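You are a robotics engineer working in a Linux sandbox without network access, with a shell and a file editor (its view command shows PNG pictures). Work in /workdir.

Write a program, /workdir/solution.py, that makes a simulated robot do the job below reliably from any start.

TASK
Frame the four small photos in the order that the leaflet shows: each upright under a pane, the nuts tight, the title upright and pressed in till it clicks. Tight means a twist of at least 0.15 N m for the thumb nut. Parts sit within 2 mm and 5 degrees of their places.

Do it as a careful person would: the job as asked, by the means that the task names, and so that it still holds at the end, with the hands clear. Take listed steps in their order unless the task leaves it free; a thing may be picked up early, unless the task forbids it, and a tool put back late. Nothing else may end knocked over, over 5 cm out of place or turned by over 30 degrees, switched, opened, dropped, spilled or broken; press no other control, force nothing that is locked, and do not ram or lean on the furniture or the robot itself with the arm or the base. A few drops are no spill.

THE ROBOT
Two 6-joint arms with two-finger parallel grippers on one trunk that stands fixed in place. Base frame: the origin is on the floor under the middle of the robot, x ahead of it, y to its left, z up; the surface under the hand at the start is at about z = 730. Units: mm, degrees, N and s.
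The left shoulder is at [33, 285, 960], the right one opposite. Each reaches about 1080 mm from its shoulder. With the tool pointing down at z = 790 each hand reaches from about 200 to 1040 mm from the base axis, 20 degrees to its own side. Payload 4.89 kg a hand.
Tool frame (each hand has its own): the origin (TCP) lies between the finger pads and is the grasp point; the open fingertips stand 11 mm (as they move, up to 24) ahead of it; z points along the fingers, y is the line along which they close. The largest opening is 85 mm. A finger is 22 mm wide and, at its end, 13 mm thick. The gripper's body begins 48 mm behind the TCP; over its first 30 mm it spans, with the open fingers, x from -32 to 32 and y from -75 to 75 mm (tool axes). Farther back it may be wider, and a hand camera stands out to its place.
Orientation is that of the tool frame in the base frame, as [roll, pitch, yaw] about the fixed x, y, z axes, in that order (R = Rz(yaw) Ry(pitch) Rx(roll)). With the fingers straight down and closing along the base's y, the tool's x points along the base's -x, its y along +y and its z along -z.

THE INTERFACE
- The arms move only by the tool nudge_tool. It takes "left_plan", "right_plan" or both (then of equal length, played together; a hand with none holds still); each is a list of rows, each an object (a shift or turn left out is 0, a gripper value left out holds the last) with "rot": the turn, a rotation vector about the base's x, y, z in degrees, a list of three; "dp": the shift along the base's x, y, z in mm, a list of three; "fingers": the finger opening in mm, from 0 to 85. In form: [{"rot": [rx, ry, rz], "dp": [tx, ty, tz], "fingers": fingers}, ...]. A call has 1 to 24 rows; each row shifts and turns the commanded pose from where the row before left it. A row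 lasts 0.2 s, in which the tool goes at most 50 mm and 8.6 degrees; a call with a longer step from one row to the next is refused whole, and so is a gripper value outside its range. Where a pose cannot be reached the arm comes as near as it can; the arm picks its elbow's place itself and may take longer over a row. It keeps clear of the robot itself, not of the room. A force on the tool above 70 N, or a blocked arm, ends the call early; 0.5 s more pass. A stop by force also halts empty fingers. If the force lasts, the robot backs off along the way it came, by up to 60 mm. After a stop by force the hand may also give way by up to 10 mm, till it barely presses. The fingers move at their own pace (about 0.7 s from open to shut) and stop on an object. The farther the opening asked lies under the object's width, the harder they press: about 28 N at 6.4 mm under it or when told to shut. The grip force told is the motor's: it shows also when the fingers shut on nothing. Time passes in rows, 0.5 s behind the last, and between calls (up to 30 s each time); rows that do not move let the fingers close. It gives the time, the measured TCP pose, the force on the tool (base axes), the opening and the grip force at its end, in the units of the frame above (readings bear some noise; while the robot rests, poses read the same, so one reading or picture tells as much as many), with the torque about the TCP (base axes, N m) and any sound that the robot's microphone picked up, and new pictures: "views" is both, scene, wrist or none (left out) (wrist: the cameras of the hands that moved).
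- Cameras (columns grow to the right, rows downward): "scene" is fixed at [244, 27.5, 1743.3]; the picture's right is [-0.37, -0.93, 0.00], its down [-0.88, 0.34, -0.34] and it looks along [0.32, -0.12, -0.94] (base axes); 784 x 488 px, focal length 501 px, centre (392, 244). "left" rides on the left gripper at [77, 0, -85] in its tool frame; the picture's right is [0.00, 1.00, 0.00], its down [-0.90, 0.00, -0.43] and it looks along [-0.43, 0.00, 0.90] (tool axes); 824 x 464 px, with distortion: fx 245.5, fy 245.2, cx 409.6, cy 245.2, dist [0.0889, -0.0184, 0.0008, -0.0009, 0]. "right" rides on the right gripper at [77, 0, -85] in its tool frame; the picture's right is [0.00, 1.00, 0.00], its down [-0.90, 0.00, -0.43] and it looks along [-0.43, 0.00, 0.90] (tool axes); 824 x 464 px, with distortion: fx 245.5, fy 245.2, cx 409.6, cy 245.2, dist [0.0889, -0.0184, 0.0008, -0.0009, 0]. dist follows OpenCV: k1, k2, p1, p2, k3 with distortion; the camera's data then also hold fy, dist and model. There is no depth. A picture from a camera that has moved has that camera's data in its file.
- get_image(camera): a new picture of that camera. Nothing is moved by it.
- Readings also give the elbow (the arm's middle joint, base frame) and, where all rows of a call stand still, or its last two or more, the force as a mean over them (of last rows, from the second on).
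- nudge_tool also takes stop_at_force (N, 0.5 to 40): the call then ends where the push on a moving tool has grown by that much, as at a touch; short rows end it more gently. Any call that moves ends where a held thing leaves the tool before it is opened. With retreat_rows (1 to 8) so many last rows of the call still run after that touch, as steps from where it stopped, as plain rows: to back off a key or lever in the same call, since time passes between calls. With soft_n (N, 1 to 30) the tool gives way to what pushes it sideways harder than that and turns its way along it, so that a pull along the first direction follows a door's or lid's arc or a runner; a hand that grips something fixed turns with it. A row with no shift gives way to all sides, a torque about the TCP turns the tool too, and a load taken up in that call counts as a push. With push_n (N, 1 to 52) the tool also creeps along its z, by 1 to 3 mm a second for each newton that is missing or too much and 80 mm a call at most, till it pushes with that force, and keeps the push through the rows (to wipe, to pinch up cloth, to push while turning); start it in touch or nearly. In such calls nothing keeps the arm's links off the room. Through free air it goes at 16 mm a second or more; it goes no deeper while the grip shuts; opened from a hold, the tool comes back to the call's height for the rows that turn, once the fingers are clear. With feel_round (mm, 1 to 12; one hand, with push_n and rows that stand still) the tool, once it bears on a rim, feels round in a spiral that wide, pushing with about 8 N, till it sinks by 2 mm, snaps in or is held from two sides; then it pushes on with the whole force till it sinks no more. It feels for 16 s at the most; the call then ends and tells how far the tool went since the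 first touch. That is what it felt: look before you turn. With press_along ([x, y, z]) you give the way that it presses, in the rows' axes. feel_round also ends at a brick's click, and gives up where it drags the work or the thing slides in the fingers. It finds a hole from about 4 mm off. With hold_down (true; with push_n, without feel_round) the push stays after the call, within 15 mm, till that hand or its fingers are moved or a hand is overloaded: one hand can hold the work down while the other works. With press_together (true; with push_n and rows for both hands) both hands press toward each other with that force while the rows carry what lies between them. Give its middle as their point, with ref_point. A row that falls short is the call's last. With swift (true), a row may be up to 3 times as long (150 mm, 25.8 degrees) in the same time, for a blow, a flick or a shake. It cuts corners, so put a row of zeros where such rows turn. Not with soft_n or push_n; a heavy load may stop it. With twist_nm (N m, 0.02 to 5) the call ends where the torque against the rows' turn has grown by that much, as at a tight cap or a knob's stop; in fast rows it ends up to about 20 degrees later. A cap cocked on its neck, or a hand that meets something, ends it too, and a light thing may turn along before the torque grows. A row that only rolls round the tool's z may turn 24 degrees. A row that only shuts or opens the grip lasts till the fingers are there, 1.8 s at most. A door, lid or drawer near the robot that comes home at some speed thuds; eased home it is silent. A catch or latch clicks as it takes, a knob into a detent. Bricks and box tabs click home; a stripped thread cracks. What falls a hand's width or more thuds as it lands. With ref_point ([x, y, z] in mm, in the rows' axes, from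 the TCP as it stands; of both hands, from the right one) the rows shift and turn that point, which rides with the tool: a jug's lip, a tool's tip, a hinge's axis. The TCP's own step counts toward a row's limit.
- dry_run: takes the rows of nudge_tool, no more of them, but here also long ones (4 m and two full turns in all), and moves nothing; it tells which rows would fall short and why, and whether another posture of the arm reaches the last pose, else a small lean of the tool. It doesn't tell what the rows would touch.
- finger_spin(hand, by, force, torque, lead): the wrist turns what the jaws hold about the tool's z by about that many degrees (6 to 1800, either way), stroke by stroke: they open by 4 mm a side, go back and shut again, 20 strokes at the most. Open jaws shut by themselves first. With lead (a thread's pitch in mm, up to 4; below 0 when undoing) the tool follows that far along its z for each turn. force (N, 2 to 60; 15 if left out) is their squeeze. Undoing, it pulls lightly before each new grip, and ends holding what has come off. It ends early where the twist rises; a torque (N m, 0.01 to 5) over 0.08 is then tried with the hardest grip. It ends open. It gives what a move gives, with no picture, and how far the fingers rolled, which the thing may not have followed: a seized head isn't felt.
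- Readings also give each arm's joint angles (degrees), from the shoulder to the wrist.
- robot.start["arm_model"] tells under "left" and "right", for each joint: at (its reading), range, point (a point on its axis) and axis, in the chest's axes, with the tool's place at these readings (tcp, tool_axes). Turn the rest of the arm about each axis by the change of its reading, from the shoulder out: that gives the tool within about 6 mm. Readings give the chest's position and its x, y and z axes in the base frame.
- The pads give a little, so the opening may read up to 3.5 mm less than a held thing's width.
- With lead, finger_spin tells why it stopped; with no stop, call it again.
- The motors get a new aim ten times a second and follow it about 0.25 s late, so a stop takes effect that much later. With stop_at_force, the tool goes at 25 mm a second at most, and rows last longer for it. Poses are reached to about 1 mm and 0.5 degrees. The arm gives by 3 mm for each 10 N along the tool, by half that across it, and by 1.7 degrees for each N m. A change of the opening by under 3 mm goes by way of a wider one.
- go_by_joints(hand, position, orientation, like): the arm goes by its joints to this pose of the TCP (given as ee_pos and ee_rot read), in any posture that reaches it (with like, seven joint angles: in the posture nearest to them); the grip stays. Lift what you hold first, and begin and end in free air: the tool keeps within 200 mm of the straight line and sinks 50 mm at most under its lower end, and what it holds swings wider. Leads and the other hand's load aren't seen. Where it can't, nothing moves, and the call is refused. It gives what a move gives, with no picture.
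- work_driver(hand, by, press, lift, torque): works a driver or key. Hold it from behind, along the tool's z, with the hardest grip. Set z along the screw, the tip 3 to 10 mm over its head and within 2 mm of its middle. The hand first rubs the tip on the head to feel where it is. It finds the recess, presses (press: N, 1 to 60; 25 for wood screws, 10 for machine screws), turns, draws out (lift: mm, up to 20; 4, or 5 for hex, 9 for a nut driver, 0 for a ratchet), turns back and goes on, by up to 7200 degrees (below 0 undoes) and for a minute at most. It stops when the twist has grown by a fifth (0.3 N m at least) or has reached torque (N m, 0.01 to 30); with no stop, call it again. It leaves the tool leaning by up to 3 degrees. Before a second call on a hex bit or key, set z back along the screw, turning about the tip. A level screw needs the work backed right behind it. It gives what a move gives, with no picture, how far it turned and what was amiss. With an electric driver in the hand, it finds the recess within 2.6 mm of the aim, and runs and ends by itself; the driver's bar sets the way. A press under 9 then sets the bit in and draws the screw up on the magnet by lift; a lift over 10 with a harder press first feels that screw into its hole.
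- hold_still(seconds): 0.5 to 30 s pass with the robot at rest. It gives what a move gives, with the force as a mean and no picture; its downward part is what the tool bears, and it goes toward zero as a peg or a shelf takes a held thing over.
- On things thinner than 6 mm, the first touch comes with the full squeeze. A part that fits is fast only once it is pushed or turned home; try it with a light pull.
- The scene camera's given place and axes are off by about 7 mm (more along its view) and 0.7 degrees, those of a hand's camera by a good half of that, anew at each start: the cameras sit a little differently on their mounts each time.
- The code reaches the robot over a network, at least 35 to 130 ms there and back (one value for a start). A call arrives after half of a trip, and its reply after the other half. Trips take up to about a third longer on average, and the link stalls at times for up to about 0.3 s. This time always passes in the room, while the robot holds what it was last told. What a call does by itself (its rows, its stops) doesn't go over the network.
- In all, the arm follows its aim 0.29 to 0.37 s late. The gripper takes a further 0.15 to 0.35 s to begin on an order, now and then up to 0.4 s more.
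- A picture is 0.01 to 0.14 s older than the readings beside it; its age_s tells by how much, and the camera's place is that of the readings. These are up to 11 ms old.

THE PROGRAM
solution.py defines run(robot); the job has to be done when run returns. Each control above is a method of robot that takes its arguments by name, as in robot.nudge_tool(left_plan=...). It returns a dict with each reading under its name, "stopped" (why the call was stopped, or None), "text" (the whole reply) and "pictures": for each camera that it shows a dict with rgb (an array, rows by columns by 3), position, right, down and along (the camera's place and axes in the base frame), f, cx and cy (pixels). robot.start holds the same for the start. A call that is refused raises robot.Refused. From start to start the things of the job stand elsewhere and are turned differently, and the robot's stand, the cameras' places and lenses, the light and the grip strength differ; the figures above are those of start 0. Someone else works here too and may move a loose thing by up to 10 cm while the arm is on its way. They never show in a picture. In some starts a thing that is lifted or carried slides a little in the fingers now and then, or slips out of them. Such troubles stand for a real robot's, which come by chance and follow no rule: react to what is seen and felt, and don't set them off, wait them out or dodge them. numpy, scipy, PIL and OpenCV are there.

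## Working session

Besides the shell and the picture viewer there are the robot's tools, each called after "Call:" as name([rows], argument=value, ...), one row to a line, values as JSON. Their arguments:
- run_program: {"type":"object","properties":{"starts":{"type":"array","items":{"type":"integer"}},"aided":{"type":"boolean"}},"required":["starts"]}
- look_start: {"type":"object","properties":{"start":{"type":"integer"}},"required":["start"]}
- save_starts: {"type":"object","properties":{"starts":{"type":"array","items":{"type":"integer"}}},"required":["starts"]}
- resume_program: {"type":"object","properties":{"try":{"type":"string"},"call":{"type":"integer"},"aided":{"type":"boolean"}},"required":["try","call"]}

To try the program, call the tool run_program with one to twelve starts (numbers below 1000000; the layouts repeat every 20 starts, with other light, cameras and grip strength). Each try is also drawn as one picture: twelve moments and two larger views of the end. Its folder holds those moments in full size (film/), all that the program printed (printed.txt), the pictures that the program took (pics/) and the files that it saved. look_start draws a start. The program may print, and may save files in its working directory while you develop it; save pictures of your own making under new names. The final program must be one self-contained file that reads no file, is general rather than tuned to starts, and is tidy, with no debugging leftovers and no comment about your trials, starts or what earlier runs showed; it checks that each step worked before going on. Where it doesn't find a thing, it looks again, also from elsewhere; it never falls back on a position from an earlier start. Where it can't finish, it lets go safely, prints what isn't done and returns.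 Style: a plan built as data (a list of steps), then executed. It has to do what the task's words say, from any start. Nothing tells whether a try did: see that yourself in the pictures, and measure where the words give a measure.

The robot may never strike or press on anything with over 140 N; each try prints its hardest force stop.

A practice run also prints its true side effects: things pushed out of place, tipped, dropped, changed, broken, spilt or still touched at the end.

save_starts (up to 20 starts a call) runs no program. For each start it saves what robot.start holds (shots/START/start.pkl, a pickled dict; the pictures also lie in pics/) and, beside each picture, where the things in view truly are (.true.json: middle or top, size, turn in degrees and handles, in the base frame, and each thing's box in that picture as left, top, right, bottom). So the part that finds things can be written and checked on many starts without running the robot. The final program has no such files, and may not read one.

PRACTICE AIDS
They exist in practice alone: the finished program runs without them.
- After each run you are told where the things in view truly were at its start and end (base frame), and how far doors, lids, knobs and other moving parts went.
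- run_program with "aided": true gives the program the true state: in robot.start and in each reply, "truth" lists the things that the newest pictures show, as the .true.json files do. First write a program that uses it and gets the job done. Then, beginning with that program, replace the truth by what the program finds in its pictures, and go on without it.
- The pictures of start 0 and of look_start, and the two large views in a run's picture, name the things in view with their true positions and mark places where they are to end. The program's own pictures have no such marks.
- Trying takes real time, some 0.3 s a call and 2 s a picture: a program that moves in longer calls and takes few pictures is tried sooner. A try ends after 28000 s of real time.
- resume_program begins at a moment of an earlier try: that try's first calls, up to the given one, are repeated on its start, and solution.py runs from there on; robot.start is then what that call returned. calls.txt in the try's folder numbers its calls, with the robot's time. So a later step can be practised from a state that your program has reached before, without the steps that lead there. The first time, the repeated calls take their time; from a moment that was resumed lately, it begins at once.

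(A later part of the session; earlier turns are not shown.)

```bash
cd /workdir/dev; cat see.py
```

```text
"""Frames four photos: photos, panes, front, thumb nuts and title, in the leaflet's order."""
import re
from collections import namedtuple
from contextlib import suppress
from itertools import product

import cv2
import numpy as np
from numpy.linalg import inv, norm
from scipy.ndimage import gaussian_filter1d
from scipy.spatial.transform import Rotation

# ---------------------------------------------------------------- the kit and the robot
# A part's frame has its origin in the part's middle, x toward the top of the picture,
# y to the picture's left and z out of the face. Lengths are mm, angles degrees.

SIZE = {'back': (130, 320, 18), 'front': (130, 320, 10), 'photo': (72, 50, 4),
        'pane': (72, 50, 4), 'title': (16, 70, 12), 'nut': (22, 22, 10)}
POCKETS = [(7, 108), (7, 36), (7, -36), (7, -108)]
POCKET = (72.8, 50.8)
CHANNEL = (7, 0), (28, 300)
WINDOW = (64, 42)
STUDS = [(53, 148), (-53, -148), (-53, 148), (53, -148)]
SLOT = (-46, 0)
LABEL = (-49, 0), (11, 60.5)
SEASON_LABEL = 30.5, (13.8, 42)

# What a part shows from above, as rectangles (middle, size, height) of which the later lie over the earlier.
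RELIEF = {kind: [((0, 0), size[:2], size[2] / 2)] for kind, size in SIZE.items()}
RELIEF['back'] += [*[(p, POCKET, 1) for p in POCKETS], (*CHANNEL, -4), *[(s, (7, 7), 28) for s in STUDS]]
RELIEF['front'] += [*[(p, WINDOW, -99) for p in POCKETS], (SLOT, SIZE['title'][:2], 0)]

# The parts board with the rests that are fixed to it, and its middle as seen from the front that lies on it.
TRAY_SIZE = (350, 800)
TRAY_RELIEF = [((0, 0), (9999, 9999), -9), ((0, 0), TRAY_SIZE, 0), *[((-95, y), (124, 10), 10) for y in (72, -72)],
               *[((x, y), (52, 32), 10) for x in (0, -110) for y in (335, 240, -240, -335)]]
TRAY_FROM_FRONT = (95, 0, -15)

TIP = ([0, 20, 28.3, 40.2, 50.3, 60.4, 70.4, 85.3], [24.1, 24.2, 23.6, 22.3, 20.9, 18.9, 16.4, 11.0])


# ---------------------------------------------------------------- poses

def turn(*rotvec):
    return Rotation.from_rotvec(np.ravel(rotvec), degrees=True).as_matrix()


def pose(p=(0, 0, 0), R=np.eye(3)):
    T = np.eye(4)
    T[:3, :3], T[:3, 3] = R, p
    return T


def flat(x, y, z, yaw=0.0):
    cos, sin = np.cos(np.radians(yaw)), np.sin(np.radians(yaw))
    return pose((x, y, z), [(cos, -sin, 0), (sin, cos, 0), (0, 0, 1)])


def carry(T, points):
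    return np.asarray(points, float) @ T[:3, :3].T + T[:3, 3]


def shifted(T, change):
    """T moved by change[:3] and turned about its own origin by change[3:], in the outer axes."""
    return pose(T[:3, 3] + change[:3], turn(change[3:]) @ T[:3, :3])


def yaw_of(T):
    return np.degrees(np.arctan2(T[1, 0] - T[0, 1], T[0, 0] + T[1, 1]))


def tilt_of(T):
    return np.degrees(np.arccos(np.clip(T[2, 2], -1, 1)))


def wrap(angle, period=360):
    return (angle + period / 2) % period - period / 2


def raised(T, height):
    return pose(T[:3, 3] + (0, 0, height), T[:3, :3])


def levelled(T):
    return flat(*T[:3, 3], yaw_of(T))


def apart(A, B):
    return norm(A[:2, 3] - B[:2, 3])


def inside(points, middle, size):
    return (np.abs(points[..., :2] - middle) < np.divide(size[:2], 2)).all(-1)


def heights(points, T, relief):
    """The height over each point of a relief that lies at T."""
    local = carry(inv(levelled(T)), points)
    z = np.full(local.shape[:-1], -99.0)
    for middle, size, top in relief:
        z[inside(local, middle, size)] = top
    return T[2, 3] + z


def tip(opening):
    """How far the fingertips stand ahead of the TCP."""
    return float(np.interp(opening, *TIP))


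# A hand's pose is that of its tool turned over, so that a hand with no tilt points straight down.
TURNED_OVER = pose(R=turn(0, 180, 0))
HALF_TURN = flat(0, 0, 0, 180)
MOUNT = pose((77, 0, -85), Rotation.from_euler('zy', [90, -25.5], degrees=True).as_matrix())


# ---------------------------------------------------------------- pictures

class View:
    """A picture with its camera's pose and a mask of what the hand leaves free."""

    def __init__(self, picture, tool, mount, opening):
        self.rgb = np.asarray(picture['rgb'], np.float32)
        self.focal = np.array([picture['f'], picture.get('fy', picture['f'])])
        self.centre = np.array([picture['cx'], picture['cy']]) - 0.5
        self.dist = picture.get('dist', np.zeros(5))
        self.free = np.zeros(self.rgb.shape[:2], np.uint8)
        self.free[4:-4, 4:-4] = 1
        self.tool, self.camera = tool, tool @ mount
        self.hide_hand(opening)
        self.candidates = {}

    def project(self, points):
        q = (points - self.camera[:3, 3]) @ self.camera[:3, :3]
        x, y = (np.clip(q[..., i] / np.maximum(q[..., 2], 1.0), -m, m) for i, m in ((0, 1.7), (1, 1.1)))
        k1, k2, p1, p2, _ = self.dist
        r2 = x * x + y * y
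        gain = 1 + k1 * r2 + k2 * r2 * r2
        return np.stack([x * gain + 2 * p1 * x * y + p2 * (r2 + 2 * x * x),
                         y * gain + 2 * p2 * x * y + p1 * (r2 + 2 * y * y)], -1) * self.focal + self.centre

    def hide(self, corners):
        hull = cv2.convexHull(self.project(corners).round().astype(np.int32))
        cv2.fillConvexPoly(self.free, hull, 0)

    def hide_part(self, kind, T):
        half = np.array(SIZE[kind]) / 2 + 2
        self.hide(carry(T, [half * (x, y, z) for x in (-1, 1) for y in (-1, 1) for z in (-1, 1)]))

    def hide_edges(self, kind, T):
        """Hides a part's edges, and the upper walls under them."""
        top = SIZE[kind][2] / 2
        for (middle, size, _), axis, side in product(RELIEF[kind], (0, 1), (1, -1)):
            spans = [(-size[0] / 2, size[0] / 2), (-size[1] / 2, size[1] / 2), (top - 4, top)]
            spans[axis] = np.add(side * size[axis] / 2, (-1.2, 0.8) if side > 0 else (-0.8, 1.2))
            self.hide(carry(T, np.add(list(product(*spans)), (*middle, 0))))

    def hide_hand(self, opening):
        a, t = opening / 2, tip(opening)
        finger = 12.5, [(a - 1, t + 1), (a + 9, t + 1), (a + 15, t - 12), (a + 15, t - 45), (a - 1, t - 45)]
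        links = 20, [(a + 1, t - 42), (a + 30, t - 44), (a + 34, t - 65), (70, -50), (76, -70), (a / 3, -70)]
        body = 36, [(0, -62), (30, -62), (30, -75), (0, -75)]
        for half, outline in finger, links, body:
            for side in 1, -1:
                self.hide(carry(self.tool, [(x, side * y, z) for x in (-half, half) for y, z in outline]))

    def sample(self, uv):
        uv = uv.astype(np.float32)
        return cv2.remap(self.rgb, uv[..., 0], uv[..., 1], cv2.INTER_LINEAR, borderMode=cv2.BORDER_REPLICATE)

    def shows(self, uv):
        u, v = (np.clip(uv[..., i].round().astype(int), 0, self.free.shape[1 - i] - 1) for i in (0, 1))
        return self.free[v, u] > 0

    def rectify(self, T, half, step):
        """The plane z = 0 of frame T, rows along x and columns along y, and where it is seen."""
        x, y = (np.arange(-round(h / step), round(h / step) + 1) * step for h in half)
        grid = np.stack([*np.meshgrid(x, y, indexing='ij'), np.zeros((len(x), len(y)))], -1)
        uv = self.project(carry(T, grid))
        return self.sample(uv), self.shows(uv)


# ---------------------------------------------------------------- edge models
# An edge sample is a row: point, outward normal, tangent, and the cue that is higher inside.
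# A cue is a mix of lightness, blue and red.

BRIGHT, DARK, BLUE, YELLOW, BROWN = range(5)
CUES = np.array([(1, 0, 0), (-1, 0, 0), (-0.5, 5, -2), (0, -2, 0), (-1, 2, 3)], float)


def rim(centre, size, z, cue, eye=None, depth=0, hole=False):
    """Samples round a rectangle. Where the eye sees a side wall, the outline is that wall's foot."""
    rows = []
    for axis, sign in (0, 1), (0, -1), (1, 1), (1, -1):
        n, t = np.eye(3)[axis] * sign, np.eye(3)[1 - axis]
        middle = np.array([*centre, z]) + n * size[axis] / 2
        n = -n if hole else n
        if eye is not None and (eye - middle) @ n > 0:
            if not depth:
                continue
            middle[2] -= depth
        span = size[1 - axis] / 2 - 3
        for s in np.linspace(-span, span, max(3, int(span / (2 if span < 40 else 4)))):
            rows.append([*(middle + t * s), *n, *t, cue])
    return rows


def nut_outline(eye):
    rows, face = [], 5 * np.sign(eye[2])
    for a in np.radians(np.arange(0, 360, 12)):
        n, t = np.array([np.cos(a), np.sin(a), 0]), np.array([-np.sin(a), np.cos(a), 0])
        radius, z = (10.4, -face) if (eye - 11 * n) @ n > 0 else (10.8, face)
        rows.append([*(radius * n + (0, 0, 0.9 * z)), *(n + (0, 0, z / 5)) / 2 ** 0.5, *t * 0.4, YELLOW])
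        if len(rows) % 3 == 0 and abs(eye[2]) > 0.4 * norm(eye):
            rows.append([*(3.2 * n + (0, 0, face)), *n, *t * 0.2, DARK])
    for side in 1, -1:
        a = np.arctan2(eye[1], eye[0]) + side * np.arccos(11 / max(11, np.hypot(*eye[:2])))
        n = np.array([np.cos(a), np.sin(a), 0])
        if abs(eye[2]) < 0.9 * norm(eye):
            rows += [[*(11 * n + (0, 0, z)), *n, 0, 0, 0.5, YELLOW] for z in (-2, 2)]
    return rows


def pocket_marks(eye, layers):
    """The edges that each pocket shows: of its label, of its photo, or, with a pane in it, of its mouth."""
    rows = []
    for pocket, count in zip(POCKETS, layers):
        label = rim((SEASON_LABEL[0], pocket[1]), SEASON_LABEL[1], 1, BRIGHT)
        marks = np.array(rim(pocket, SIZE['photo'][:2], 1 + 4 * count, BRIGHT) if count else label)
        if eye is not None and count < 2:
            beside = marks[:, :3] + marks[:, 3:6] * (0.2 if count else 1.5)
            mouth = beside + (eye - beside) * (9 - beside[:, 2:]) / (eye[2] - beside[:, 2:])
            hidden = ~inside(mouth, pocket, POCKET)
            marks[hidden, 2] = 9
            marks = marks[~hidden | (count > 0)]
        rows += marks[marks[:, 0] > CHANNEL[0][0] + CHANNEL[1][0] / 2 + 2].tolist()
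    return rows


def outline(part, eye=None):
    """The edges of a part as seen from a point given in the part's frame."""
    *size, height = SIZE[part.kind]
    top = height / 2
    if part.kind == 'nut':
        rows = nut_outline(eye)
    elif part.kind == 'title':
        rows = rim((0, 0), (13.3, 66.8), top, BRIGHT)
    elif part.kind == 'photo':
        rows = rim((0, 0), size, top, BRIGHT, eye, 1.5)
    elif part.kind == 'pane':
        rows = rim((0, 0), size, top, BLUE, eye, 3)
    elif part.kind == 'front':
        rows = rim((0, 0), size, top, BRIGHT, eye)
        rows += [row for pocket in POCKETS for row in rim(pocket, WINDOW, top, BRIGHT, eye, hole=True)]
    else:
        rows = rim((0, 0), size, top, BROWN, eye, height)[::1 if eye is None else 2]
        rows += rim(*LABEL, top, BRIGHT) + pocket_marks(eye, part.layers)
    return np.array(rows)


Edges = namedtuple('Edges', 'points uv across strength count')


def find_edges(view, part, T, reach):
    """Searches across each model edge, up to reach pixels, for the strongest step of its cue."""
    edges = outline(part, carry(inv(T), view.camera[:3, 3]))
    points, cue = edges[:, :3], edges[:, 9].astype(int)
    uv = view.project(carry(T, points))
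    along = view.project(carry(T, points + edges[:, 6:9])) - uv
    out = view.project(carry(T, points + 0.1 * edges[:, 3:6])) - uv
    normal = along[:, ::-1] * (1, -1) / (norm(along, axis=1, keepdims=True) + 1e-9)
    normal *= np.sign((out * normal).sum(1, keepdims=True))
    s = np.arange(-reach - 3, reach + 3.1, 0.5)
    line = uv[:, None] + normal[:, None] * s[:, None]
    rgb = np.mean([view.sample(line + k * along[:, None]) for k in (-1.5, -0.5, 0.5, 1.5)], 0)
    seen = view.shows(line[:, len(s) // 2 + np.array([-4, 0, 4])]).all(1)
    outside = rgb[:, -4:].mean(1, keepdims=True) + 1
    light, warm = rgb.mean(-1), rgb[..., :2].mean(-1)
    blue = rgb[..., 2] - warm * outside[..., 2] / outside[..., :2].mean(-1)
    red = rgb[..., 0] - rgb[..., 1] * outside[..., 0] / outside[..., 1]
    signal = (np.stack([light, blue, red], -1) * CUES[cue][:, None]).sum(-1)
    step = -2 * gaussian_filter1d(signal, 1.6, axis=1, order=1) / (light.mean(1, keepdims=True) + 10)
    step *= view.shows(line)
    k = (step[:, 6:-6] * (1 - 0.3 * (s[6:-6] / reach) ** 2)).argmax(1) + 6
    a, b, c = (step[np.arange(len(k)), k + d] for d in (-1, 0, 1))
    offset = s[k] + 0.5 * np.clip((a - c) / np.minimum(2 * (a - 2 * b + c), -1e-6), -1, 1)
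    strength = np.clip(b / 0.06 - 0.3, 0, 1) * (b >= 0.95 * np.maximum(a, c))
    return Edges(points[seen], (uv + normal * offset[:, None])[seen], normal[seen], strength[seen], len(edges))


def misfit(view, T, edges):
    return ((view.project(carry(T, edges.points)) - edges.uv) * edges.across).sum(1)


def minimise(residuals, weights, x, freedom, tolerance):
    """Robust Gauss-Newton steps; freedom is how far each unknown may be expected to stray from zero."""
    for _ in range(3):
        r = residuals(x)
        J = np.stack([(residuals(x + 0.02 * e) - r) / 0.02 for e in np.eye(len(x))], 1)
        change = np.zeros(len(x))
        for _ in range(3):
            w = weights / (1 + ((r + J @ change) / tolerance) ** 2)
            stiffness = 1 / np.square(freedom)
            change = -np.linalg.solve(J.T @ (J * w[:, None]) + np.diag(stiffness), J.T @ (w * r) + stiffness * x)
        x = x + change
    return x


LYING = (50, 50, 0.01, 0.01, 0.01, 50)
LEVEL = (50, 50, 30, 0.01, 0.01, 50)
ANYHOW = (50, 50, 30, 30, 30, 50)


def fit(views, part, guess, freedom=LYING, reaches=(8, 4, 2.5)):
    """Fits a part's edges to pictures. Gives its pose, the share of the seen edges that agree
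    with it, and the share of its edges that are in sight."""
    x = np.zeros(6)
    for reach in reaches:
        found = [find_edges(v, part, shifted(guess, x), reach) for v in views]
        weights = np.concatenate([edges.strength for edges in found])
        if len(weights) < 8:
            return guess, 0.0, 0.0

        def residuals(x):
            T = shifted(guess, x)
            return np.concatenate([misfit(v, T, edges) for v, edges in zip(views, found)])

        x = minimise(residuals, weights, x, freedom, reach / 4)
    agreement = np.mean(weights / (1 + residuals(x) ** 4))
    return shifted(guess, x), agreement, len(weights) / sum(edges.count for edges in found)


def fit_nut(views, nut, guess):
    """Fits a nut that may lie flat, lean on an edge or stand on its rim."""
    leans = [(0, 0)] + [(40, a) for a in range(0, 360, 45)] + [(90, a) for a in range(0, 180, 30)]
    starts = [pose(guess[:3, 3], turn(0, 0, way) @ turn(0, lean, 0)) for lean, way in leans]
    fits = [fit(views, nut, T, (8, 8, 5, 25, 25, 25), (7, 4, 2.5, 2)) for T in starts]
    T, agreement, in_sight = max(fits, key=lambda f: f[1])
    axis = T[:3, 2] * np.sign(T[2, 2])
    lean, way = np.degrees([np.arccos(min(axis[2], 1)), np.arctan2(axis[1], axis[0])])
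    return pose(T[:3, 3], turn(0, 0, way) @ turn(0, lean, 0)), agreement, in_sight


def calibrate(views, front, guess, height_doubt):
    """The camera's pose on the hand and the front's pose, from several views of the front."""
    x, seen = np.zeros(10), []

    def unpack(x):
        return shifted(MOUNT, x[:6]), shifted(guess, np.r_[x[6:9], 0, 0, x[9]])

    def residuals(x):
        mount, T = unpack(x)
        for view in views:
            view.camera = view.tool @ mount
        return np.concatenate([misfit(v, T, edges) for v, edges in zip(views, seen)])

    for view in views:
        own = fit([view], front, guess, LEVEL, (14, 8, 4))[0]
        own = fit([view], front, own, ANYHOW, (4, 2.5))[0]
        seen.append(find_edges(view, front, own, 2.5))
    weights = np.concatenate([edges.strength for edges in seen])
    for tolerance in 10, 3, 1, 0.4:
        x = minimise(residuals, weights, x, (20, 20, 20, 2, 2, 2, 99, 99, height_doubt, 99), tolerance)
    agreement = np.mean(weights / (1 + residuals(x) ** 4))
    return *unpack(x), agreement


# ---------------------------------------------------------------- telling parts apart
# The leaflet's photos from left to right, each as nine bands from its foot to its top:
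# lightness, red over green, and yellow over blue.

PHOTOS = {
    'spring photo': [[-41, -34, -29, -26, -21, -3, 57, 57, 42],
                     [59, 27, -9, -21, -26, -21, 1, -1, -9],
                     [23, 22, 19, 19, 18, -10, -25, -29, -34]],
    'summer photo': [[-7, 4, -33, -30, 8, 23, 18, 16, -2],
                     [23, -6, -41, -42, 14, 23, 18, 9, 1],
                     [22, -1, -25, -26, 9, 16, 10, 3, -5]],
    'fall photo': [[-36, -32, -25, -15, -9, 4, 15, 45, 49],
                   [18, 24, 17, 17, 17, -3, -17, -30, -39],
                   [14, 16, 16, 19, 19, -5, -19, -27, -34]],
    'winter photo': [[4, 5, 11, -15, -25, 3, 14, 11, -5],
                     [0, -1, -1, -4, -7, 1, 6, 3, -1],
                     [2, 1, 1, 0, -4, -1, 4, 2, -2]]}

LETTERING = [' #####                   ####                               ',
             ' ###                    ##  #                               ',
             ' ###    #         ###   ###     #   #    #    #   ###   ##  ',
             ' ##### ###### ## ####    #### ###### ## ### ########## #### ',
             ' ###  ## ####  # ##        ######### ## ###### ## #  # #### ',
             ' ###  ## #### ## ##     ##  ####  ## #### #### ## # #### ## ',
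             ' ###   ###  ########    #####  ### #### ###  ### ########## ']


def photo_likeness(view, T, name):
    rgb, seen = view.rectify(T @ pose((0, 0, 2)), (27, 18), 1.0)
    if seen.mean(1).min() < 0.3:
        return 0.0
    rows = (rgb * seen[..., None]).sum(1) / seen.sum(1, keepdims=True)
    r, g, b = np.log(rows[:54].reshape(9, 6, 3).mean(1) + 5).T
    bands = np.array([(r + g + b) / 3, 2 * (r - g), (r + g) / 2 - b])
    bands -= bands.mean(1, keepdims=True)
    wanted = np.array(PHOTOS[name]) / 100
    size = norm(wanted)
    return float((bands * wanted).sum() / (size * max(norm(bands), 0.5 * size)))


def title_likeness(view, T):
    face = view.rectify(T @ pose((0, 0, 6)), (5.5, 32), 0.5)[0][::-1, ::-1, :2].mean(-1)
    ink = cv2.GaussianBlur(cv2.dilate(face, np.ones((5, 5))), (0, 0), 2) - face
    ink /= cv2.blur(ink, (21, 23)) + 1
    letters = np.pad(np.array([[c == '#' for c in row] for row in LETTERING], np.float32), ((1, 1), (0, 0)))
    letters = cv2.GaussianBlur(cv2.resize(letters, None, fx=2, fy=2), (0, 0), 1)
    ink, letters = (a - a.mean(1, keepdims=True) * 0.5 for a in (ink, letters))
    return float(cv2.matchTemplate(ink, letters, cv2.TM_CCOEFF_NORMED).max())


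def yellowness(rgb):
    return np.log((rgb[..., :2].mean(-1) + 8) / (rgb[..., 2] + 8))


def candidates(view, part, middle, half):
    """Rough poses of things with the part's outline that lie level at about the height of middle."""
    kind = part.kind
    step = 4.0 if kind in ('front', 'back') else 2.0
    rgb, seen = view.rectify(pose(np.add(middle, (0, 0, SIZE[kind][2] / 2))), half, step / 2)
    rgb = cv2.GaussianBlur(rgb, (0, 0), 1)[::2, ::2]
    seen = cv2.erode(seen[::2, ::2].astype(np.uint8), np.ones((3, 3)))
    if kind == 'nut':
        yellow = yellowness(rgb)
        ground = cv2.medianBlur(np.clip(yellow * 100 + 80, 0, 255).astype(np.uint8), 23) / 100 - 0.8
        brass = np.clip(yellow - ground, 0, 0.4) * (rgb[..., 0] > rgb[..., 1]) / 0.4
        best = cv2.GaussianBlur(brass, (0, 0), 2.5) * seen
        yaws = np.zeros_like(best)
    else:
        r, g, b = np.log(rgb + 10).transpose(2, 0, 1)
        slopes = [complex_slope(c) for c in ((r + g + b) / 3, 3 * (r - b), 3 * (r - g))]
        field = sum(s * s for s in slopes) / (sum(abs(s) ** 2 for s in slopes) + 0.07 ** 2) * seen
        edges = outline(part)
        angles = np.arange(0, 360, 3) if step > 2 else np.arange(0, 180, 6)
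        scores = np.array([outline_score(field, carry(flat(0, 0, 0, a), edges[:, :3]) / step,
                                         carry(flat(0, 0, 0, a), edges[:, 3:6])) for a in angles])
        best, yaws = scores.max(0), angles[scores.argmax(0)]
    peaks = np.argwhere((best >= cv2.dilate(best, np.ones((9, 9)))) & (best > 0.25))
    peaks = sorted(peaks, key=lambda p: -best[tuple(p)])[:12]
    corner = np.array(middle[:2]) - np.round(np.divide(half, step / 2)) * step / 2
    return [(flat(*(corner + p * step), middle[2], yaws[tuple(p)]), best[tuple(p)]) for p in peaks]


def complex_slope(channel):
    rows, columns = np.gradient(channel)
    return rows + 1j * columns


def outline_score(field, points, normals):
    """How well the edge directions in field follow an outline, for each place of its middle."""
    radius = int(np.abs(points[:, :2]).max()) + 2
    kernel = np.zeros((2 * radius + 1,) * 2, complex)
    np.add.at(kernel, tuple(np.round(points[:, :2]).astype(int).T + radius), (normals[:, 0] + 1j * normals[:, 1]) ** 2)
    parts = [cv2.filter2D(f(field).astype(np.float32), -1, f(kernel).astype(np.float32),
                          borderType=cv2.BORDER_CONSTANT) for f in (np.real, np.imag)]
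    return (parts[0] + parts[1]) / len(points)
```

```bash
cd /workdir/dev; cat hooks.py; cat off.py; cat pm.py; ls ../runs | tail -30
```

```text
# ======== development hooks ========
import pickle, traceback, time, sys
np.set_printoptions(precision=1, suppress=True, linewidth=200)
DEV = dict(drops=[], truth=[], t=0, log=[], views=[], lines=[])
def note(*a):
    s = f"{DEV['t']:6.1f} " + ' '.join(str(round(float(x), 2)) if isinstance(x, (float, np.floating)) else str(x) for x in a)
    DEV['lines'].append(s)
_print = print
def print(*a):
    note('PRINT', *a)
    if 'TEST DROP' not in str(a): _print(round(DEV['t']), ' '.join(map(str, a)).replace('; the commanded pose is now the measured one', ''))
def ps(T): return f'{T[:3,3]} y{yaw_of(T):.1f} t{tilt_of(T):.1f}'
class Spy:
    def __init__(s, r): s.r = r; s.start = r.start; s.Refused = r.Refused; s.n = 0
    def __getattr__(s, name):
        def f(**k):
            if DEV['t'] > CAP: raise TimeoutError('cap')
            drop = False
            if CHAOS > 0 and name == 'nudge_tool' and len(k) == 1 and 'job' in DEV:
                key, = k; arm = DEV['job'].arms[key[0] == 'r']; rows = k[key]
                if arm.part is not None and arm.part.kind in KINDS and len(rows) > 1 and DEV['drops'].count(arm.part.name) < MAXDROP and RNG.random() < CHAOS * min(len(rows), 10) / 16 and rows[0].get('dp', [0, 0, 0])[2] > -1:
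                    i = int(len(rows) * RNG.random() ** 0.6); rows = [dict(r) for r in rows[:i + 3]]
                    rows[i]['fingers'] = min(85, arm.grasp.width + 6); k[key] = rows; drop = True
                    DEV['drops'].append(arm.part.name)
            rep = getattr(s.r, name)(**k); s.n += 1
            if drop:
                rep = dict(s.r.nudge_tool(**{key: [{'fingers': arm.grasp.width + 8}]})); rep['stopped'] = 'TEST DROP'; s.n += 1
            if 't' in rep: DEV['t'] = rep['t']
            if name == 'get_image' and rep.get('truth'): DEV['truth'] = rep['truth']
            if name != 'get_image':
                h = k.get('hand') or ('left' if 'left_plan' in k else 'right')
                rows = k.get(h + '_plan', [])
                d = np.sum([r.get('dp', [0, 0, 0]) for r in rows], 0) if rows else ''
                o = {a: b for a, b in k.items() if not a.endswith('plan')}
                note('      .', s.n, h[0], name[:6], len(rows), d, [r['fingers'] for r in rows if 'fingers' in r], o or '', '->', np.array(rep[h+'_ee_pos']), np.array(rep[h+'_ee_rot']), 'F', np.array(rep[h+'_wrist_force']), 'w', rep[h+'_width'],
                     (rep.get('stopped') or '')[:(12 if 'as was asked' in (rep.get('stopped') or '') else 300)], 'HEARD ' + str(rep['heard']) if rep.get('heard') else '', rep.get('fingers rolled', ''))
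            return rep
        return f
def true_err(kind, T):
    ts = [t for t in DEV['truth'] if kind in t['name'] and 'parts board' not in t['name']]
    if not ts: return ''
    t = min(ts, key=lambda t: norm(np.array(t['centre']) - T[:3, 3])); c = np.array(t['centre'])
    if kind == 'back': c[2] -= 9.5
    return f"err {T[:3,3]-c} yaw {wrap(yaw_of(T)-t['yaw']-90):.1f} truetilt {t['tilt']}"
def wrapm(cls, name, after):
    f = getattr(cls, name)
    def g(*a, **k):
        r = f(*a, **k); after(r, *a, **k); return r
    setattr(cls, name, g)
def _look(r, arm):
    DEV['views'].append(dict(h=arm.name, hand=arm.hand.copy(), mount=arm.mount.copy(), opening=arm.opening, held=None if arm.part is None else (arm.part.name, arm.held.copy()), truth=DEV['truth'], t=DEV['t'], layers=list(DEV['job'].back.layers), known={p.name: (p.pose, p.lost, p.mounted) for p in DEV['job'].parts.values()}, tray=DEV['job'].tray, focal=r.focal, centre=r.centre, dist=r.dist))
    note('    look', len(DEV['views']) - 1)
wrapm(Arm, 'look', _look)
_fit = fit
def fit(views, part, guess, *a):
    r = _fit(views, part, guess, *a); kind = part.kind
    who = sys._getframe(1).f_code.co_name
    if who in ('track', 'confirm', 'check_seat', 'grounded', 'inspect'):
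        note('    fit', who, kind, ps(r[0]), 'moved', (r[0] - guess)[:3, 3], 'agree', r[1], 'sight', r[2], true_err(kind, r[0]))
    return r
_fit_nut = fit_nut
def fit_nut(*a):
    r = _fit_nut(*a); note('    fit_nut', ps(r[0]), r[1], r[2], true_err('nut', r[0])); return r
_cal = calibrate
def calibrate(*a):
    r = _cal(*a); note('  calibrate', (r[0] - MOUNT)[:3, 3], ps(r[1]), r[2], true_err('front', r[1])); return r
wrapm(Job, 'inspect', lambda r, j, arm, part, yaw: note('  inspect', part.name, arm.name, r, ps(part.pose)))
wrapm(Job, 'search', lambda r, j, part: note('  search', part.name, ps(part.pose), true_err(part.kind, part.pose)))
wrapm(Job, 'take', lambda r, j, part, goal: note('  took', part.name, r.name, 'held', ps(r.held), 'direct', r.grasp.direct, 'cost', r.grasp.cost))
wrapm(Job, 'check_seat', lambda r, j, arm, v: note('  seat', r, ps(arm.held)))
wrapm(Job, 'set_down', lambda r, j, arm, spot: note('  set down', ps(spot)))
wrapm(Job, 'fetch', lambda r, j, step: note('  fetched; home hand', r[1] is not None and ps(r[1])))
wrapm(Job, 'feel_height', lambda r, j, arm, T: note('  felt', r, 'at', ps(T)))
wrapm(Job, 'draw_out', lambda r, j, part, goal: print('drew out', part.name, ps(part.pose)))
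_push = Arm.push
def push(arm, force, feel=None):
    DEV.setdefault('feels', []).append(arm.part.name if arm.part else '-'); return _push(arm, force, feel)
Arm.push = push
_perform = Job.perform
def perform(j, step):
    note('STEP', step.part); DEV['job'] = j
    if step.part in SKIP: return True
    r = _perform(j, step)
    if step.part is None:
        for p in j.parts.values(): note('  survey', p.name, 'LOST' if p.lost else ps(p.pose) + ' ' + true_err(p.kind, p.pose))
    return r
Job.perform = perform
_lower = Job.lower
def lower(j, arm, hand, entry, **k):
    if CHAOS < 0 and arm.part.kind in KINDS and DEV['drops'].count(arm.part.name) < MAXDROP and RNG.random() < -CHAOS:
        DEV['drops'].append(arm.part.name)
        arm.move(shifted(hand, np.r_[RNG.normal(0, 2 if RNG.random() < 0.4 or arm.part.kind == "front" else 18, 2), entry + 18 * (arm.part.kind == "pane") + 2 + 20 * RNG.random(), 0, 0, RNG.normal(0, 1)]))
        arm.fingers(arm.grasp.width + 8)
        raise Mishap('TEST DROP')
    return _lower(j, arm, hand, entry, **k)
Job.lower = lower
wrapm(Job, 'is_home', lambda r, j, part: note('  is_home', part.name, r))
class Quick(Exception): pass
if QUICK:
    _screw = Job.screw_nut
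    def screw_nut(j, nut):
        try: _screw(j, nut)
        except Quick:
            nut.mount(); j.recover(); j.locate(j.front)
    Job.screw_nut = screw_nut
    _spin = Arm.spin
    def spin(arm, degrees, torque):
        _spin(arm, 100, torque); raise Quick
    Arm.spin = spin
_run = run
def run(robot):
    t0 = time.process_time()
    global RNG
    RNG = np.random.default_rng(int(abs(np.sum(robot.start['left_joint angles'])) * 10 + robot.start['pictures']['left']['rgb'].sum()))
    try:
        _run(Spy(robot))
    except TimeoutError:
        print('TIME CAP')
    except Exception:
        print(traceback.format_exc())
    print('end; drops', len(DEV['drops']), 'feels', len(DEV.get('feels', [])), 'cpu', round(time.process_time() - t0), 'pics', len(DEV['views']))
    open('notes.txt', 'w').write('\n'.join(DEV['lines']) + '\n')
    pickle.dump(DEV['views'], open('views.pkl', 'wb'))

TRIES = DEV_TRIES
"""offline Job built from a run's saved views"""
import sys, pickle, glob, cv2, numpy as np, importlib.util, types
src = open('/workdir/dev/see.py').read() + open('/workdir/dev/act.py').read()
exec(compile(src, 'sol', 'exec'))
np.set_printoptions(precision=1, suppress=True, linewidth=200)
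def load(run):
    vs = pickle.load(open(f'/workdir/runs/{run}/views.pkl','rb'))
    pics = sorted((p for p in glob.glob(f'/workdir/runs/{run}/pics/*.png') if not p.split('/')[-1].startswith('000') and 'scene' not in p), key=lambda p: int(p.split('/')[-1].split('_')[0]))
    return vs, pics
def view(vs, pics, k):
    d = vs[k]; rgb = cv2.imread(pics[k])[..., ::-1]
    pic = dict(rgb=rgb, f=d['focal'][0], fy=d['focal'][1], cx=d['centre'][0]+.5, cy=d['centre'][1]+.5, dist=d['dist'])
    mount = [e['mount'] for e in vs if e['h'] == d['h']][-1]
    return View(pic, d['hand'] @ TURNED_OVER, mount, d['opening'])
class R:
    start = {h + k: v for h in ('left', 'right') for k, v in (('_ee_rot', [180, 0, 180]), ('_ee_pos', [500, 0, 1000]), ('_width', 85))}
def job(vs, k):
    j = Job(R, make_plan()); d = vs[k]
    j.tray = vs[-1]['tray']
    for n, (T, lost, mounted) in d['known'].items():
        p = j.parts[n]; p.own_pose, p.lost, p.mounted = T, lost, mounted
    j.back.layers = d['layers']
    return j
def true(d, name):
    return [(np.array(t['centre'], float), t['tilt'], t['yaw'] + 90) for t in d['truth'] if name in t['name'] and 'parts board' not in t['name']]
import sys,glob,cv2,numpy as np,os
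run=sys.argv[1]; ims=[]
if os.path.exists('/tmp/v.png'): os.remove('/tmp/v.png')
calls=[l.split() for l in open(f'/workdir/runs/{run}/calls.txt') if 'get_image' in l]
files=sorted([f for f in glob.glob(f'/workdir/runs/{run}/pics/*.png') if '/000_' not in f],key=lambda f:int(f.split('/')[-1].split('_')[0]))
assert len(calls)==len(files),(len(calls),len(files))
for k in sys.argv[2:]:
    i=int(np.argmin([abs(float(c[1])-float(k)) for c in calls])); f=files[i]
    im=cv2.imread(f); im=cv2.resize(im,None,fx=0.8,fy=0.8,interpolation=cv2.INTER_AREA)
    cv2.putText(im,f.split('/')[-1]+' t='+calls[i][1],(5,18),0,0.6,(0,255,255),2); ims.append(im)
while len(ims)%2: ims.append(ims[0]*0)
cv2.imwrite('/tmp/v.png',np.vstack([np.hstack(ims[i:i+2]) for i in range(0,len(ims),2)]))
025_start205
025_start207
025_start210
025_start212
025_start213
025_start216
025_start218
025_start219
026_start200
026_start205
027_start224
027_start227
027_start230
027_start233
028_start224
028_start227
028_start230
028_start233
029_start221
029_start222
029_start225
029_start226
029_start228
029_start239
030_start231
030_start232
030_start234
030_start235
030_start239
030_start245
```

```bash
cd /workdir; cp dev/act.py dev/act_v8.py; cp dev/see.py dev/see_v8.py; grep -n 'STEP\|PRINT' runs/030_start231/notes.txt | tail -30; awk '/STEP front/{f=1} f' runs/030_start231/notes.txt | grep -v '      \. ' | head -90 | cut -c1-220
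```

```text
1:   0.0 STEP None
59:  68.6 STEP back
71: 109.4 STEP spring photo
115: 158.7 STEP summer photo
158: 191.2 STEP fall photo
203: 232.0 STEP winter photo
250: 279.1 STEP pane 1
300: 361.9 STEP pane 2
331: 391.3 PRINT pane 2: TEST DROP
362: 436.6 STEP pane 3
391: 463.7 PRINT pane 3: TEST DROP
424: 516.4 STEP pane 4
472: 589.5 STEP front
519: 625.6 PRINT front: TEST DROP
651: 764.1 PRINT front: the front does not go in
705: 825.2 PRINT front: the front does not go in
762: 892.1 PRINT front: the front does not go in
816: 954.1 PRINT front: the front does not go in
873:1021.2 PRINT front: the front does not go in
927:1084.6 PRINT front: the front does not go in
984:1150.4 PRINT front: the front does not go in
1041:1216.2 PRINT front: the front does not go in
1094:1278.4 PRINT front: the front does not go in
1148:1340.7 PRINT front: the front does not go in
1202:1404.2 PRINT front: the front does not go in
1203:1404.2 PRINT Not done: front, nut 1, nut 2, nut 3, nut 4, title
1213:1422.1 PRINT end; drops 3 feels 14 cpu 97 pics 160
 589.5 STEP front
 598.7     look 56
 600.2     look 57
 600.2     fit inspect front [624.9   4.4 753.6] y0.8 t0.1 moved [-0.2 -0.2 -0.2] agree 0.99 sight 0.98 err [-0.1  0.4 -0.4] yaw -0.2 truetilt 0
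 600.2     fit inspect front [624.9   4.4 753.6] y0.8 t0.1 moved [-0.2 -0.2  7.8] agree 0.99 sight 0.98 err [-0.1  0.4 -0.4] yaw -0.2 truetilt 0
 600.2     fit inspect front [624.9   4.4 753.6] y0.8 t0.1 moved [-0.2 -0.2 -8.2] agree 0.99 sight 0.98 err [-0.1  0.4 -0.4] yaw -0.2 truetilt 0
 600.2     fit grounded front [624.9   4.4 753.6] y0.8 t0.0 moved [-0.  0.  0.] agree 0.99 sight 0.98 err [-0.1  0.4 -0.4] yaw -0.2 truetilt 0
 600.2   inspect front left True [624.9   4.4 753.6] y0.8 t0.0
 600.2   is_home front False
 602.9     look 58
 604.4     look 59
 604.4     fit inspect back [802.8   1.2 746.8] y0.6 t0.0 moved [ 0.6  0.2 -1. ] agree 0.88 sight 0.99 err [-0.2  0.2 -0.7] yaw -0.4 truetilt 0
 604.4     fit inspect back [802.8   1.2 746.8] y0.6 t0.0 moved [0.6 0.2 7. ] agree 0.88 sight 0.99 err [-0.2  0.2 -0.7] yaw -0.4 truetilt 0
 604.4     fit inspect back [802.8   1.2 746.8] y0.6 t0.0 moved [ 0.6  0.2 -9. ] agree 0.88 sight 0.99 err [-0.2  0.2 -0.7] yaw -0.4 truetilt 0
 604.4     fit grounded back [802.7   1.1 747.8] y0.5 t0.0 moved [-0.2 -0.1 -0. ] agree 0.75 sight 0.99 err [-0.3  0.1  0.3] yaw -0.5 truetilt 0
 604.4   inspect back left True [802.7   1.1 747.8] y0.5 t0.0
 607.1     look 60
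 608.7     look 61
 608.7     fit inspect front [624.8   4.3 753.6] y0.8 t0.2 moved [-0.1 -0.1  0. ] agree 0.98 sight 0.98 err [-0.2  0.3 -0.4] yaw -0.2 truetilt 0
 608.7     fit inspect front [624.8   4.3 753.6] y0.8 t0.2 moved [-0.1 -0.1  8. ] agree 0.98 sight 0.98 err [-0.2  0.3 -0.4] yaw -0.2 truetilt 0
 608.7     fit inspect front [624.8   4.3 753.6] y0.8 t0.2 moved [-0.1 -0.1 -8. ] agree 0.98 sight 0.98 err [-0.2  0.3 -0.4] yaw -0.2 truetilt 0
 608.7     fit grounded front [624.8   4.3 753.6] y0.8 t0.0 moved [0. 0. 0.] agree 0.98 sight 0.98 err [-0.2  0.3 -0.4] yaw -0.2 truetilt 0
 608.7   inspect front left True [624.8   4.3 753.6] y0.8 t0.0
 618.0   took front left held [  0.2   0.  -19.1] y0.0 t0.4 direct True cost 18.47
 622.9     look 62
 622.9     fit check_seat front [803.1   1.9 790.9] y0.9 t0.2 moved [ 0.1 -0.4 -0.3] agree 0.9 sight 0.56 err [ 0.1 -0.1 -1.1] yaw -0.1 truetilt 0
 622.9     fit check_seat front [802.9   2.7 791.2] y0.8 t0.3 moved [-0.1  0.4 -0. ] agree 0.84 sight 0.55 err [-0.1  0.7 -0.8] yaw -0.2 truetilt 0
 622.9   seat True [  0.    0.4 -19.1] y-0.3 t0.4
 622.9   fetched; home hand [802.8   0.7 780.9] y0.8 t0.4
 625.6 PRINT front: TEST DROP
 630.3     look 63
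 631.9     look 64
 631.9   search front [813.    1.6 774.7] y179.1 t13.9 err [11.  -0.4 -6.3] yaw -179.9 truetilt 0
 636.2     look 65
 637.8     look 66
 637.8     fit inspect front [813.5   1.3 776.4] y179.0 t11.1 moved [ 0.5 -0.4  1.7] agree 0.59 sight 0.99 err [11.5 -0.7 -4.6] yaw 180.0 truetilt 0
 637.8     fit inspect front [813.6   1.3 776.1] y178.9 t10.9 moved [ 0.6 -0.4  9.4] agree 0.58 sight 0.99 err [11.6 -0.7 -4.9] yaw 179.9 truetilt 0
 637.8     fit inspect front [813.4   1.2 776.9] y178.9 t11.3 moved [ 0.4 -0.4 -5.8] agree 0.58 sight 0.99 err [11.4 -0.8 -4.1] yaw 179.9 truetilt 0
 637.8   inspect front left False [813.    1.6 774.7] y179.1 t13.9
 639.9     look 67
 641.4     look 68
 641.4   search front [813.    1.4 775.3] y179.1 t14.5 err [11.  -0.6 -5.7] yaw -179.9 truetilt 0
 645.8     look 69
 647.3     look 70
 647.3     fit inspect front [813.2   1.2 776.8] y179.0 t11.4 moved [ 0.3 -0.2  1.4] agree 0.61 sight 0.99 err [11.2 -0.8 -4.2] yaw -180.0 truetilt 0
 647.3     fit inspect front [813.3   1.2 776.5] y179.0 t11.3 moved [ 0.3 -0.2  9.2] agree 0.61 sight 0.99 err [11.3 -0.8 -4.5] yaw -180.0 truetilt 0
 647.3     fit inspect front [813.1   1.2 777.1] y179.0 t11.5 moved [ 0.2 -0.2 -6.2] agree 0.61 sight 0.99 err [11.1 -0.8 -3.9] yaw 180.0 truetilt 0
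 647.3   inspect front left False [813.    1.4 775.3] y179.1 t14.5
 649.5     look 71
 651.0     look 72
 651.0   search front [814.2  73.8 774.9] y179.2 t14.5 err [12.2 71.8 -6.1] yaw -179.8 truetilt 0
 655.5     look 73
 657.0     look 74
 657.0     fit inspect front [814.1  73.4 778.6] y178.8 t12.3 moved [-0.1 -0.3  3.7] agree 0.48 sight 0.99 err [12.1 71.4 -2.4] yaw 179.8 truetilt 0
 657.0     fit inspect front [814.1  73.4 778.7] y178.9 t12.3 moved [-0.1 -0.4 11.8] agree 0.48 sight 0.99 err [12.1 71.4 -2.3] yaw 179.9 truetilt 0
 657.0     fit inspect front [814.1  73.4 778.8] y178.9 t12.4 moved [-0.2 -0.3 -4.1] agree 0.48 sight 0.99 err [12.1 71.4 -2.2] yaw 179.9 truetilt 0
 657.0   inspect front left False [814.2  73.8 774.9] y179.2 t14.5
 659.1     look 75
 660.6     look 76
 660.6   search front [814.1  73.7 776. ] y178.9 t15.7 err [12.1 71.7 -5. ] yaw 179.9 truetilt 0
 665.0     look 77
 666.5     look 78
 666.5     fit inspect front [814.2  73.2 779. ] y178.9 t12.4 moved [ 0.1 -0.4  2.9] agree 0.47 sight 0.99 err [12.2 71.2 -2. ] yaw 179.9 truetilt 0
 666.5     fit inspect front [814.2  73.2 778.9] y178.9 t12.4 moved [ 0.1 -0.5 10.9] agree 0.47 sight 0.99 err [12.2 71.2 -2.1] yaw 179.9 truetilt 0
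 666.5     fit inspect front [814.2  73.2 779. ] y178.9 t12.4 moved [ 0.  -0.4 -5. ] agree 0.47 sight 0.99 err [12.2 71.2 -2. ] yaw 179.9 truetilt 0
 666.5   inspect front left False [814.1  73.7 776. ] y178.9 t15.7
 668.6     look 79
 670.3     look 80
 670.3   search front [800.4 -70.5 780.9] y-1.1 t0.7 err [ -1.6 -72.5  -0.1] yaw -0.1 truetilt 0
 683.1     look 81
 684.6     look 82
 684.6     fit inspect front [800.4 -70.8 781.2] y-1.2 t0.7 moved [ 0.1 -0.3  0.3] agree 0.73 sight 0.97 err [ -1.6 -72.8   0.2] yaw -0.2 truetilt 0
 684.6     fit inspect front [800.4 -70.8 781.2] y-1.2 t0.7 moved [ 0.1 -0.3  8.3] agree 0.73 sight 0.98 err [ -1.6 -72.8   0.2] yaw -0.2 truetilt 0
 684.6     fit inspect front [800.4 -70.8 781.2] y-1.2 t0.7 moved [ 0.1 -0.3 -7.7] agree 0.73 sight 0.97 err [ -1.6 -72.8   0.2] yaw -0.2 truetilt 0
 684.6     fit grounded front [800.5 -70.9 780.8] y-1.2 t0.0 moved [ 0.1 -0.1  0. ] agree 0.69 sight 0.98 err [ -1.5 -72.9  -0.2] yaw -0.2 truetilt 0
 684.6   inspect front right True [800.5 -70.9 780.8] y-1.2 t0.0
 684.6   is_home front False
 687.4     look 83
 689.1     look 84
 689.1     fit inspect front [800.5 -70.8 781. ] y-1.3 t0.7 moved [0.  0.1 0.2] agree 0.73 sight 0.97 err [ -1.5 -72.8  -0. ] yaw -0.3 truetilt 0
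 689.1     fit inspect front [800.5 -70.8 781. ] y-1.3 t0.7 moved [0.  0.1 8.2] agree 0.73 sight 0.97 err [ -1.5 -72.8  -0. ] yaw -0.3 truetilt 0
 689.1     fit inspect front [800.5 -70.8 781. ] y-1.3 t0.7 moved [ 0.   0.1 -7.8] agree 0.73 sight 0.97 err [ -1.5 -72.8  -0. ] yaw -0.3 truetilt 0
 689.1     fit grounded front [800.6 -71.  780.8] y-1.2 t0.0 moved [ 0.  -0.2  0. ] agree 0.69 sight 0.97 err [ -1.4 -73.   -0.2] yaw -0.2 truetilt 0
 689.1   inspect front right True [800.6 -71.  780.8] y-1.2 t0.0
 698.0   took front right held [  0.8   0.  -19.6] y0.0 t0.2 direct True cost 18.51
 710.0   set down [624.8   4.5 753.8] y0.8 t0.0
 719.7     look 85
 721.2     look 86
 721.2     fit inspect back [802.9   1.5 746.7] y0.6 t0.0 moved [ 0.2  0.3 -1.1] agree 0.87 sight 0.99 err [-0.1  0.5 -0.8] yaw -0.4 truetilt 0
 721.2     fit inspect back [802.9   1.5 746.7] y0.6 t0.0 moved [0.2 0.3 6.9] agree 0.87 sight 0.99 err [-0.1  0.5 -0.8] yaw -0.4 truetilt 0
```

```bash
cd /workdir; for r in runs/029_* runs/030_*; do grep -B6 'is_home .*photo' $r/notes.txt | grep 'fit inspect photo' | awk -v r=$r '{print r, $0}' | sed 's/moved.*agree/agree/' | awk 'NR%3==1'; done | cut -c1-170 | head -70
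```

```text
runs/029_start226  142.3     fit inspect photo [655.3 322.3 752.6] y0.2 t18.7 agree 0.97 sight 1.0 err [0.3 0.3 0.6] yaw 0.2 truetilt 18
runs/030_start231  158.7     fit inspect photo [809.2 111.7 750.7] y0.7 t1.4 agree 0.77 sight 0.99 err [ 1.2 -0.3 -0.3] yaw -0.3 truetilt 0
runs/030_start231  191.2     fit inspect photo [810.4  39.9 750.6] y0.8 t0.6 agree 0.97 sight 0.99 err [ 0.4 -0.1 -0.4] yaw -0.2 truetilt 0
runs/030_start231  232.0     fit inspect photo [811.7 -32.1 750.4] y0.9 t0.3 agree 0.91 sight 0.99 err [ 0.7 -0.1 -0.6] yaw -0.1 truetilt 0
runs/030_start231  279.1     fit inspect photo [ 813.4 -103.9  750.5] y0.7 t0.9 agree 0.95 sight 0.98 err [ 0.4  0.1 -0.5] yaw -0.3 truetilt 0
runs/030_start232  153.0     fit inspect photo [713.5  90.2 750.1] y0.4 t0.4 agree 0.85 sight 0.99 err [ 0.5 -0.8 -0.9] yaw 0.4 truetilt 0
runs/030_start232  184.8     fit inspect photo [714.3  18.9 750.1] y0.2 t0.4 agree 0.97 sight 0.99 err [ 0.3 -0.1 -0.9] yaw 0.2 truetilt 0
runs/030_start232  227.0     fit inspect photo [714.1 -52.7 750.6] y0.3 t0.9 agree 0.94 sight 0.99 err [ 0.1  0.3 -0.4] yaw 0.3 truetilt 0
runs/030_start232  273.6     fit inspect photo [ 714.5 -124.8  750.4] y0.5 t1.6 agree 0.93 sight 0.98 err [ 1.5  0.2 -0.6] yaw 0.5 truetilt 0
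runs/030_start234  139.3     fit inspect photo [713.6  89.2 750.1] y-0.7 t0.4 agree 0.95 sight 0.99 err [ 0.6  0.2 -0.9] yaw 0.3 truetilt 0
runs/030_start234  170.8     fit inspect photo [712.1  17.6 750.3] y-1.0 t0.8 agree 0.93 sight 0.99 err [ 1.1 -0.4 -0.7] yaw 0.0 truetilt 0
runs/030_start234  211.0     fit inspect photo [710.6 -54.7 751.2] y-0.8 t1.2 agree 0.94 sight 0.98 err [-0.4 -0.7  0.2] yaw 0.2 truetilt 0
runs/030_start234  257.2     fit inspect photo [ 710.1 -127.2  750. ] y-0.7 t0.6 agree 0.91 sight 0.99 err [ 1.1 -0.2 -1. ] yaw 0.3 truetilt 0
runs/030_start235  136.8     fit inspect photo [815.7  57.9 750.7] y-0.5 t4.6 agree 0.73 sight 0.98 err [ 2.7 -0.1 -0.3] yaw -0.5 truetilt 0
runs/030_start235  159.4     fit inspect photo [815.4  57.9 751.1] y-0.4 t5.0 agree 0.74 sight 1.0 err [ 2.4 -0.1  0.1] yaw -0.4 truetilt 0
runs/030_start235  220.8     fit inspect photo [816.   57.2 750.6] y-0.6 t4.3 agree 0.73 sight 1.0 err [ 2.   0.2 -0.4] yaw -0.6 truetilt 0
runs/030_start235  244.1     fit inspect photo [816.7  57.3 750.6] y-0.7 t5.5 agree 0.69 sight 1.0 err [ 2.7  0.3 -0.4] yaw -0.7 truetilt 0
runs/030_start235  277.6     fit inspect photo [815.   56.2 750.8] y-0.2 t0.8 agree 0.89 sight 0.99 err [-0.   0.2 -0.2] yaw -0.2 truetilt 0
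runs/030_start235  316.3     fit inspect photo [815.3 -15.9 749.9] y-0.2 t0.5 agree 0.96 sight 0.98 err [ 0.3  0.1 -1.1] yaw -0.2 truetilt 0
runs/030_start235  349.3     fit inspect photo [816. -88. 750.] y0.4 t0.8 agree 0.93 sight 0.98 err [ 1.  0. -1.] yaw 0.4 truetilt 0
runs/030_start235  382.4     fit inspect photo [ 816.1 -160.   749.8] y0.1 t1.2 agree 0.94 sight 0.99 err [ 1.1  0.  -1.2] yaw 0.1 truetilt 0
runs/030_start239  216.1     fit inspect photo [836.3 -17.  750.4] y7.7 t0.7 agree 0.91 sight 1.0 err [ 0.3  0.  -0.6] yaw -0.3 truetilt 0
runs/030_start239  247.7     fit inspect photo [820.4 -60.2 759.3] y-0.9 t0.4 agree 0.96 sight 1.0 err [ 0.4 -0.2  0.3] yaw 0.1 truetilt 0
runs/030_start239  276.4     fit inspect photo [846.1 -87.9 749.7] y7.6 t0.3 agree 0.93 sight 1.0 err [ 1.1  0.1 -1.3] yaw 0.6 truetilt 0
runs/030_start239  306.1     fit inspect photo [ 855.7 -160.   750.3] y7.7 t0.6 agree 0.93 sight 1.0 err [ 0.7  0.  -0.7] yaw -0.3 truetilt 0
runs/030_start239  350.6     fit inspect photo [ 865.5 -232.4  749.4] y7.6 t1.2 agree 0.92 sight 0.98 err [ 1.5 -0.4 -1.6] yaw 0.6 truetilt 0
runs/030_start245  238.7     fit inspect photo [ 879.7 -213.3  749.9] y-166.9 t0.3 agree 0.95 sight 1.0 err [ 0.7 -0.3 -1.1] yaw 0.1 truetilt 0
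runs/030_start245  276.7     fit inspect photo [ 863.1 -143.5  750.1] y-166.2 t0.6 agree 0.96 sight 1.0 err [ 1.1  0.5 -0.9] yaw -0.2 truetilt 0
runs/030_start245  352.6     fit inspect photo [846.2 -72.9 750.6] y-166.3 t1.8 agree 0.94 sight 0.99 err [ 1.2  0.1 -0.4] yaw 0.7 truetilt 0
runs/030_start245  419.6     fit inspect photo [830.8  -4.8 749.1] y-165.4 t1.3 agree 0.97 sight 0.99 err [ 1.8  0.2 -1.9] yaw 0.6 truetilt 0
```

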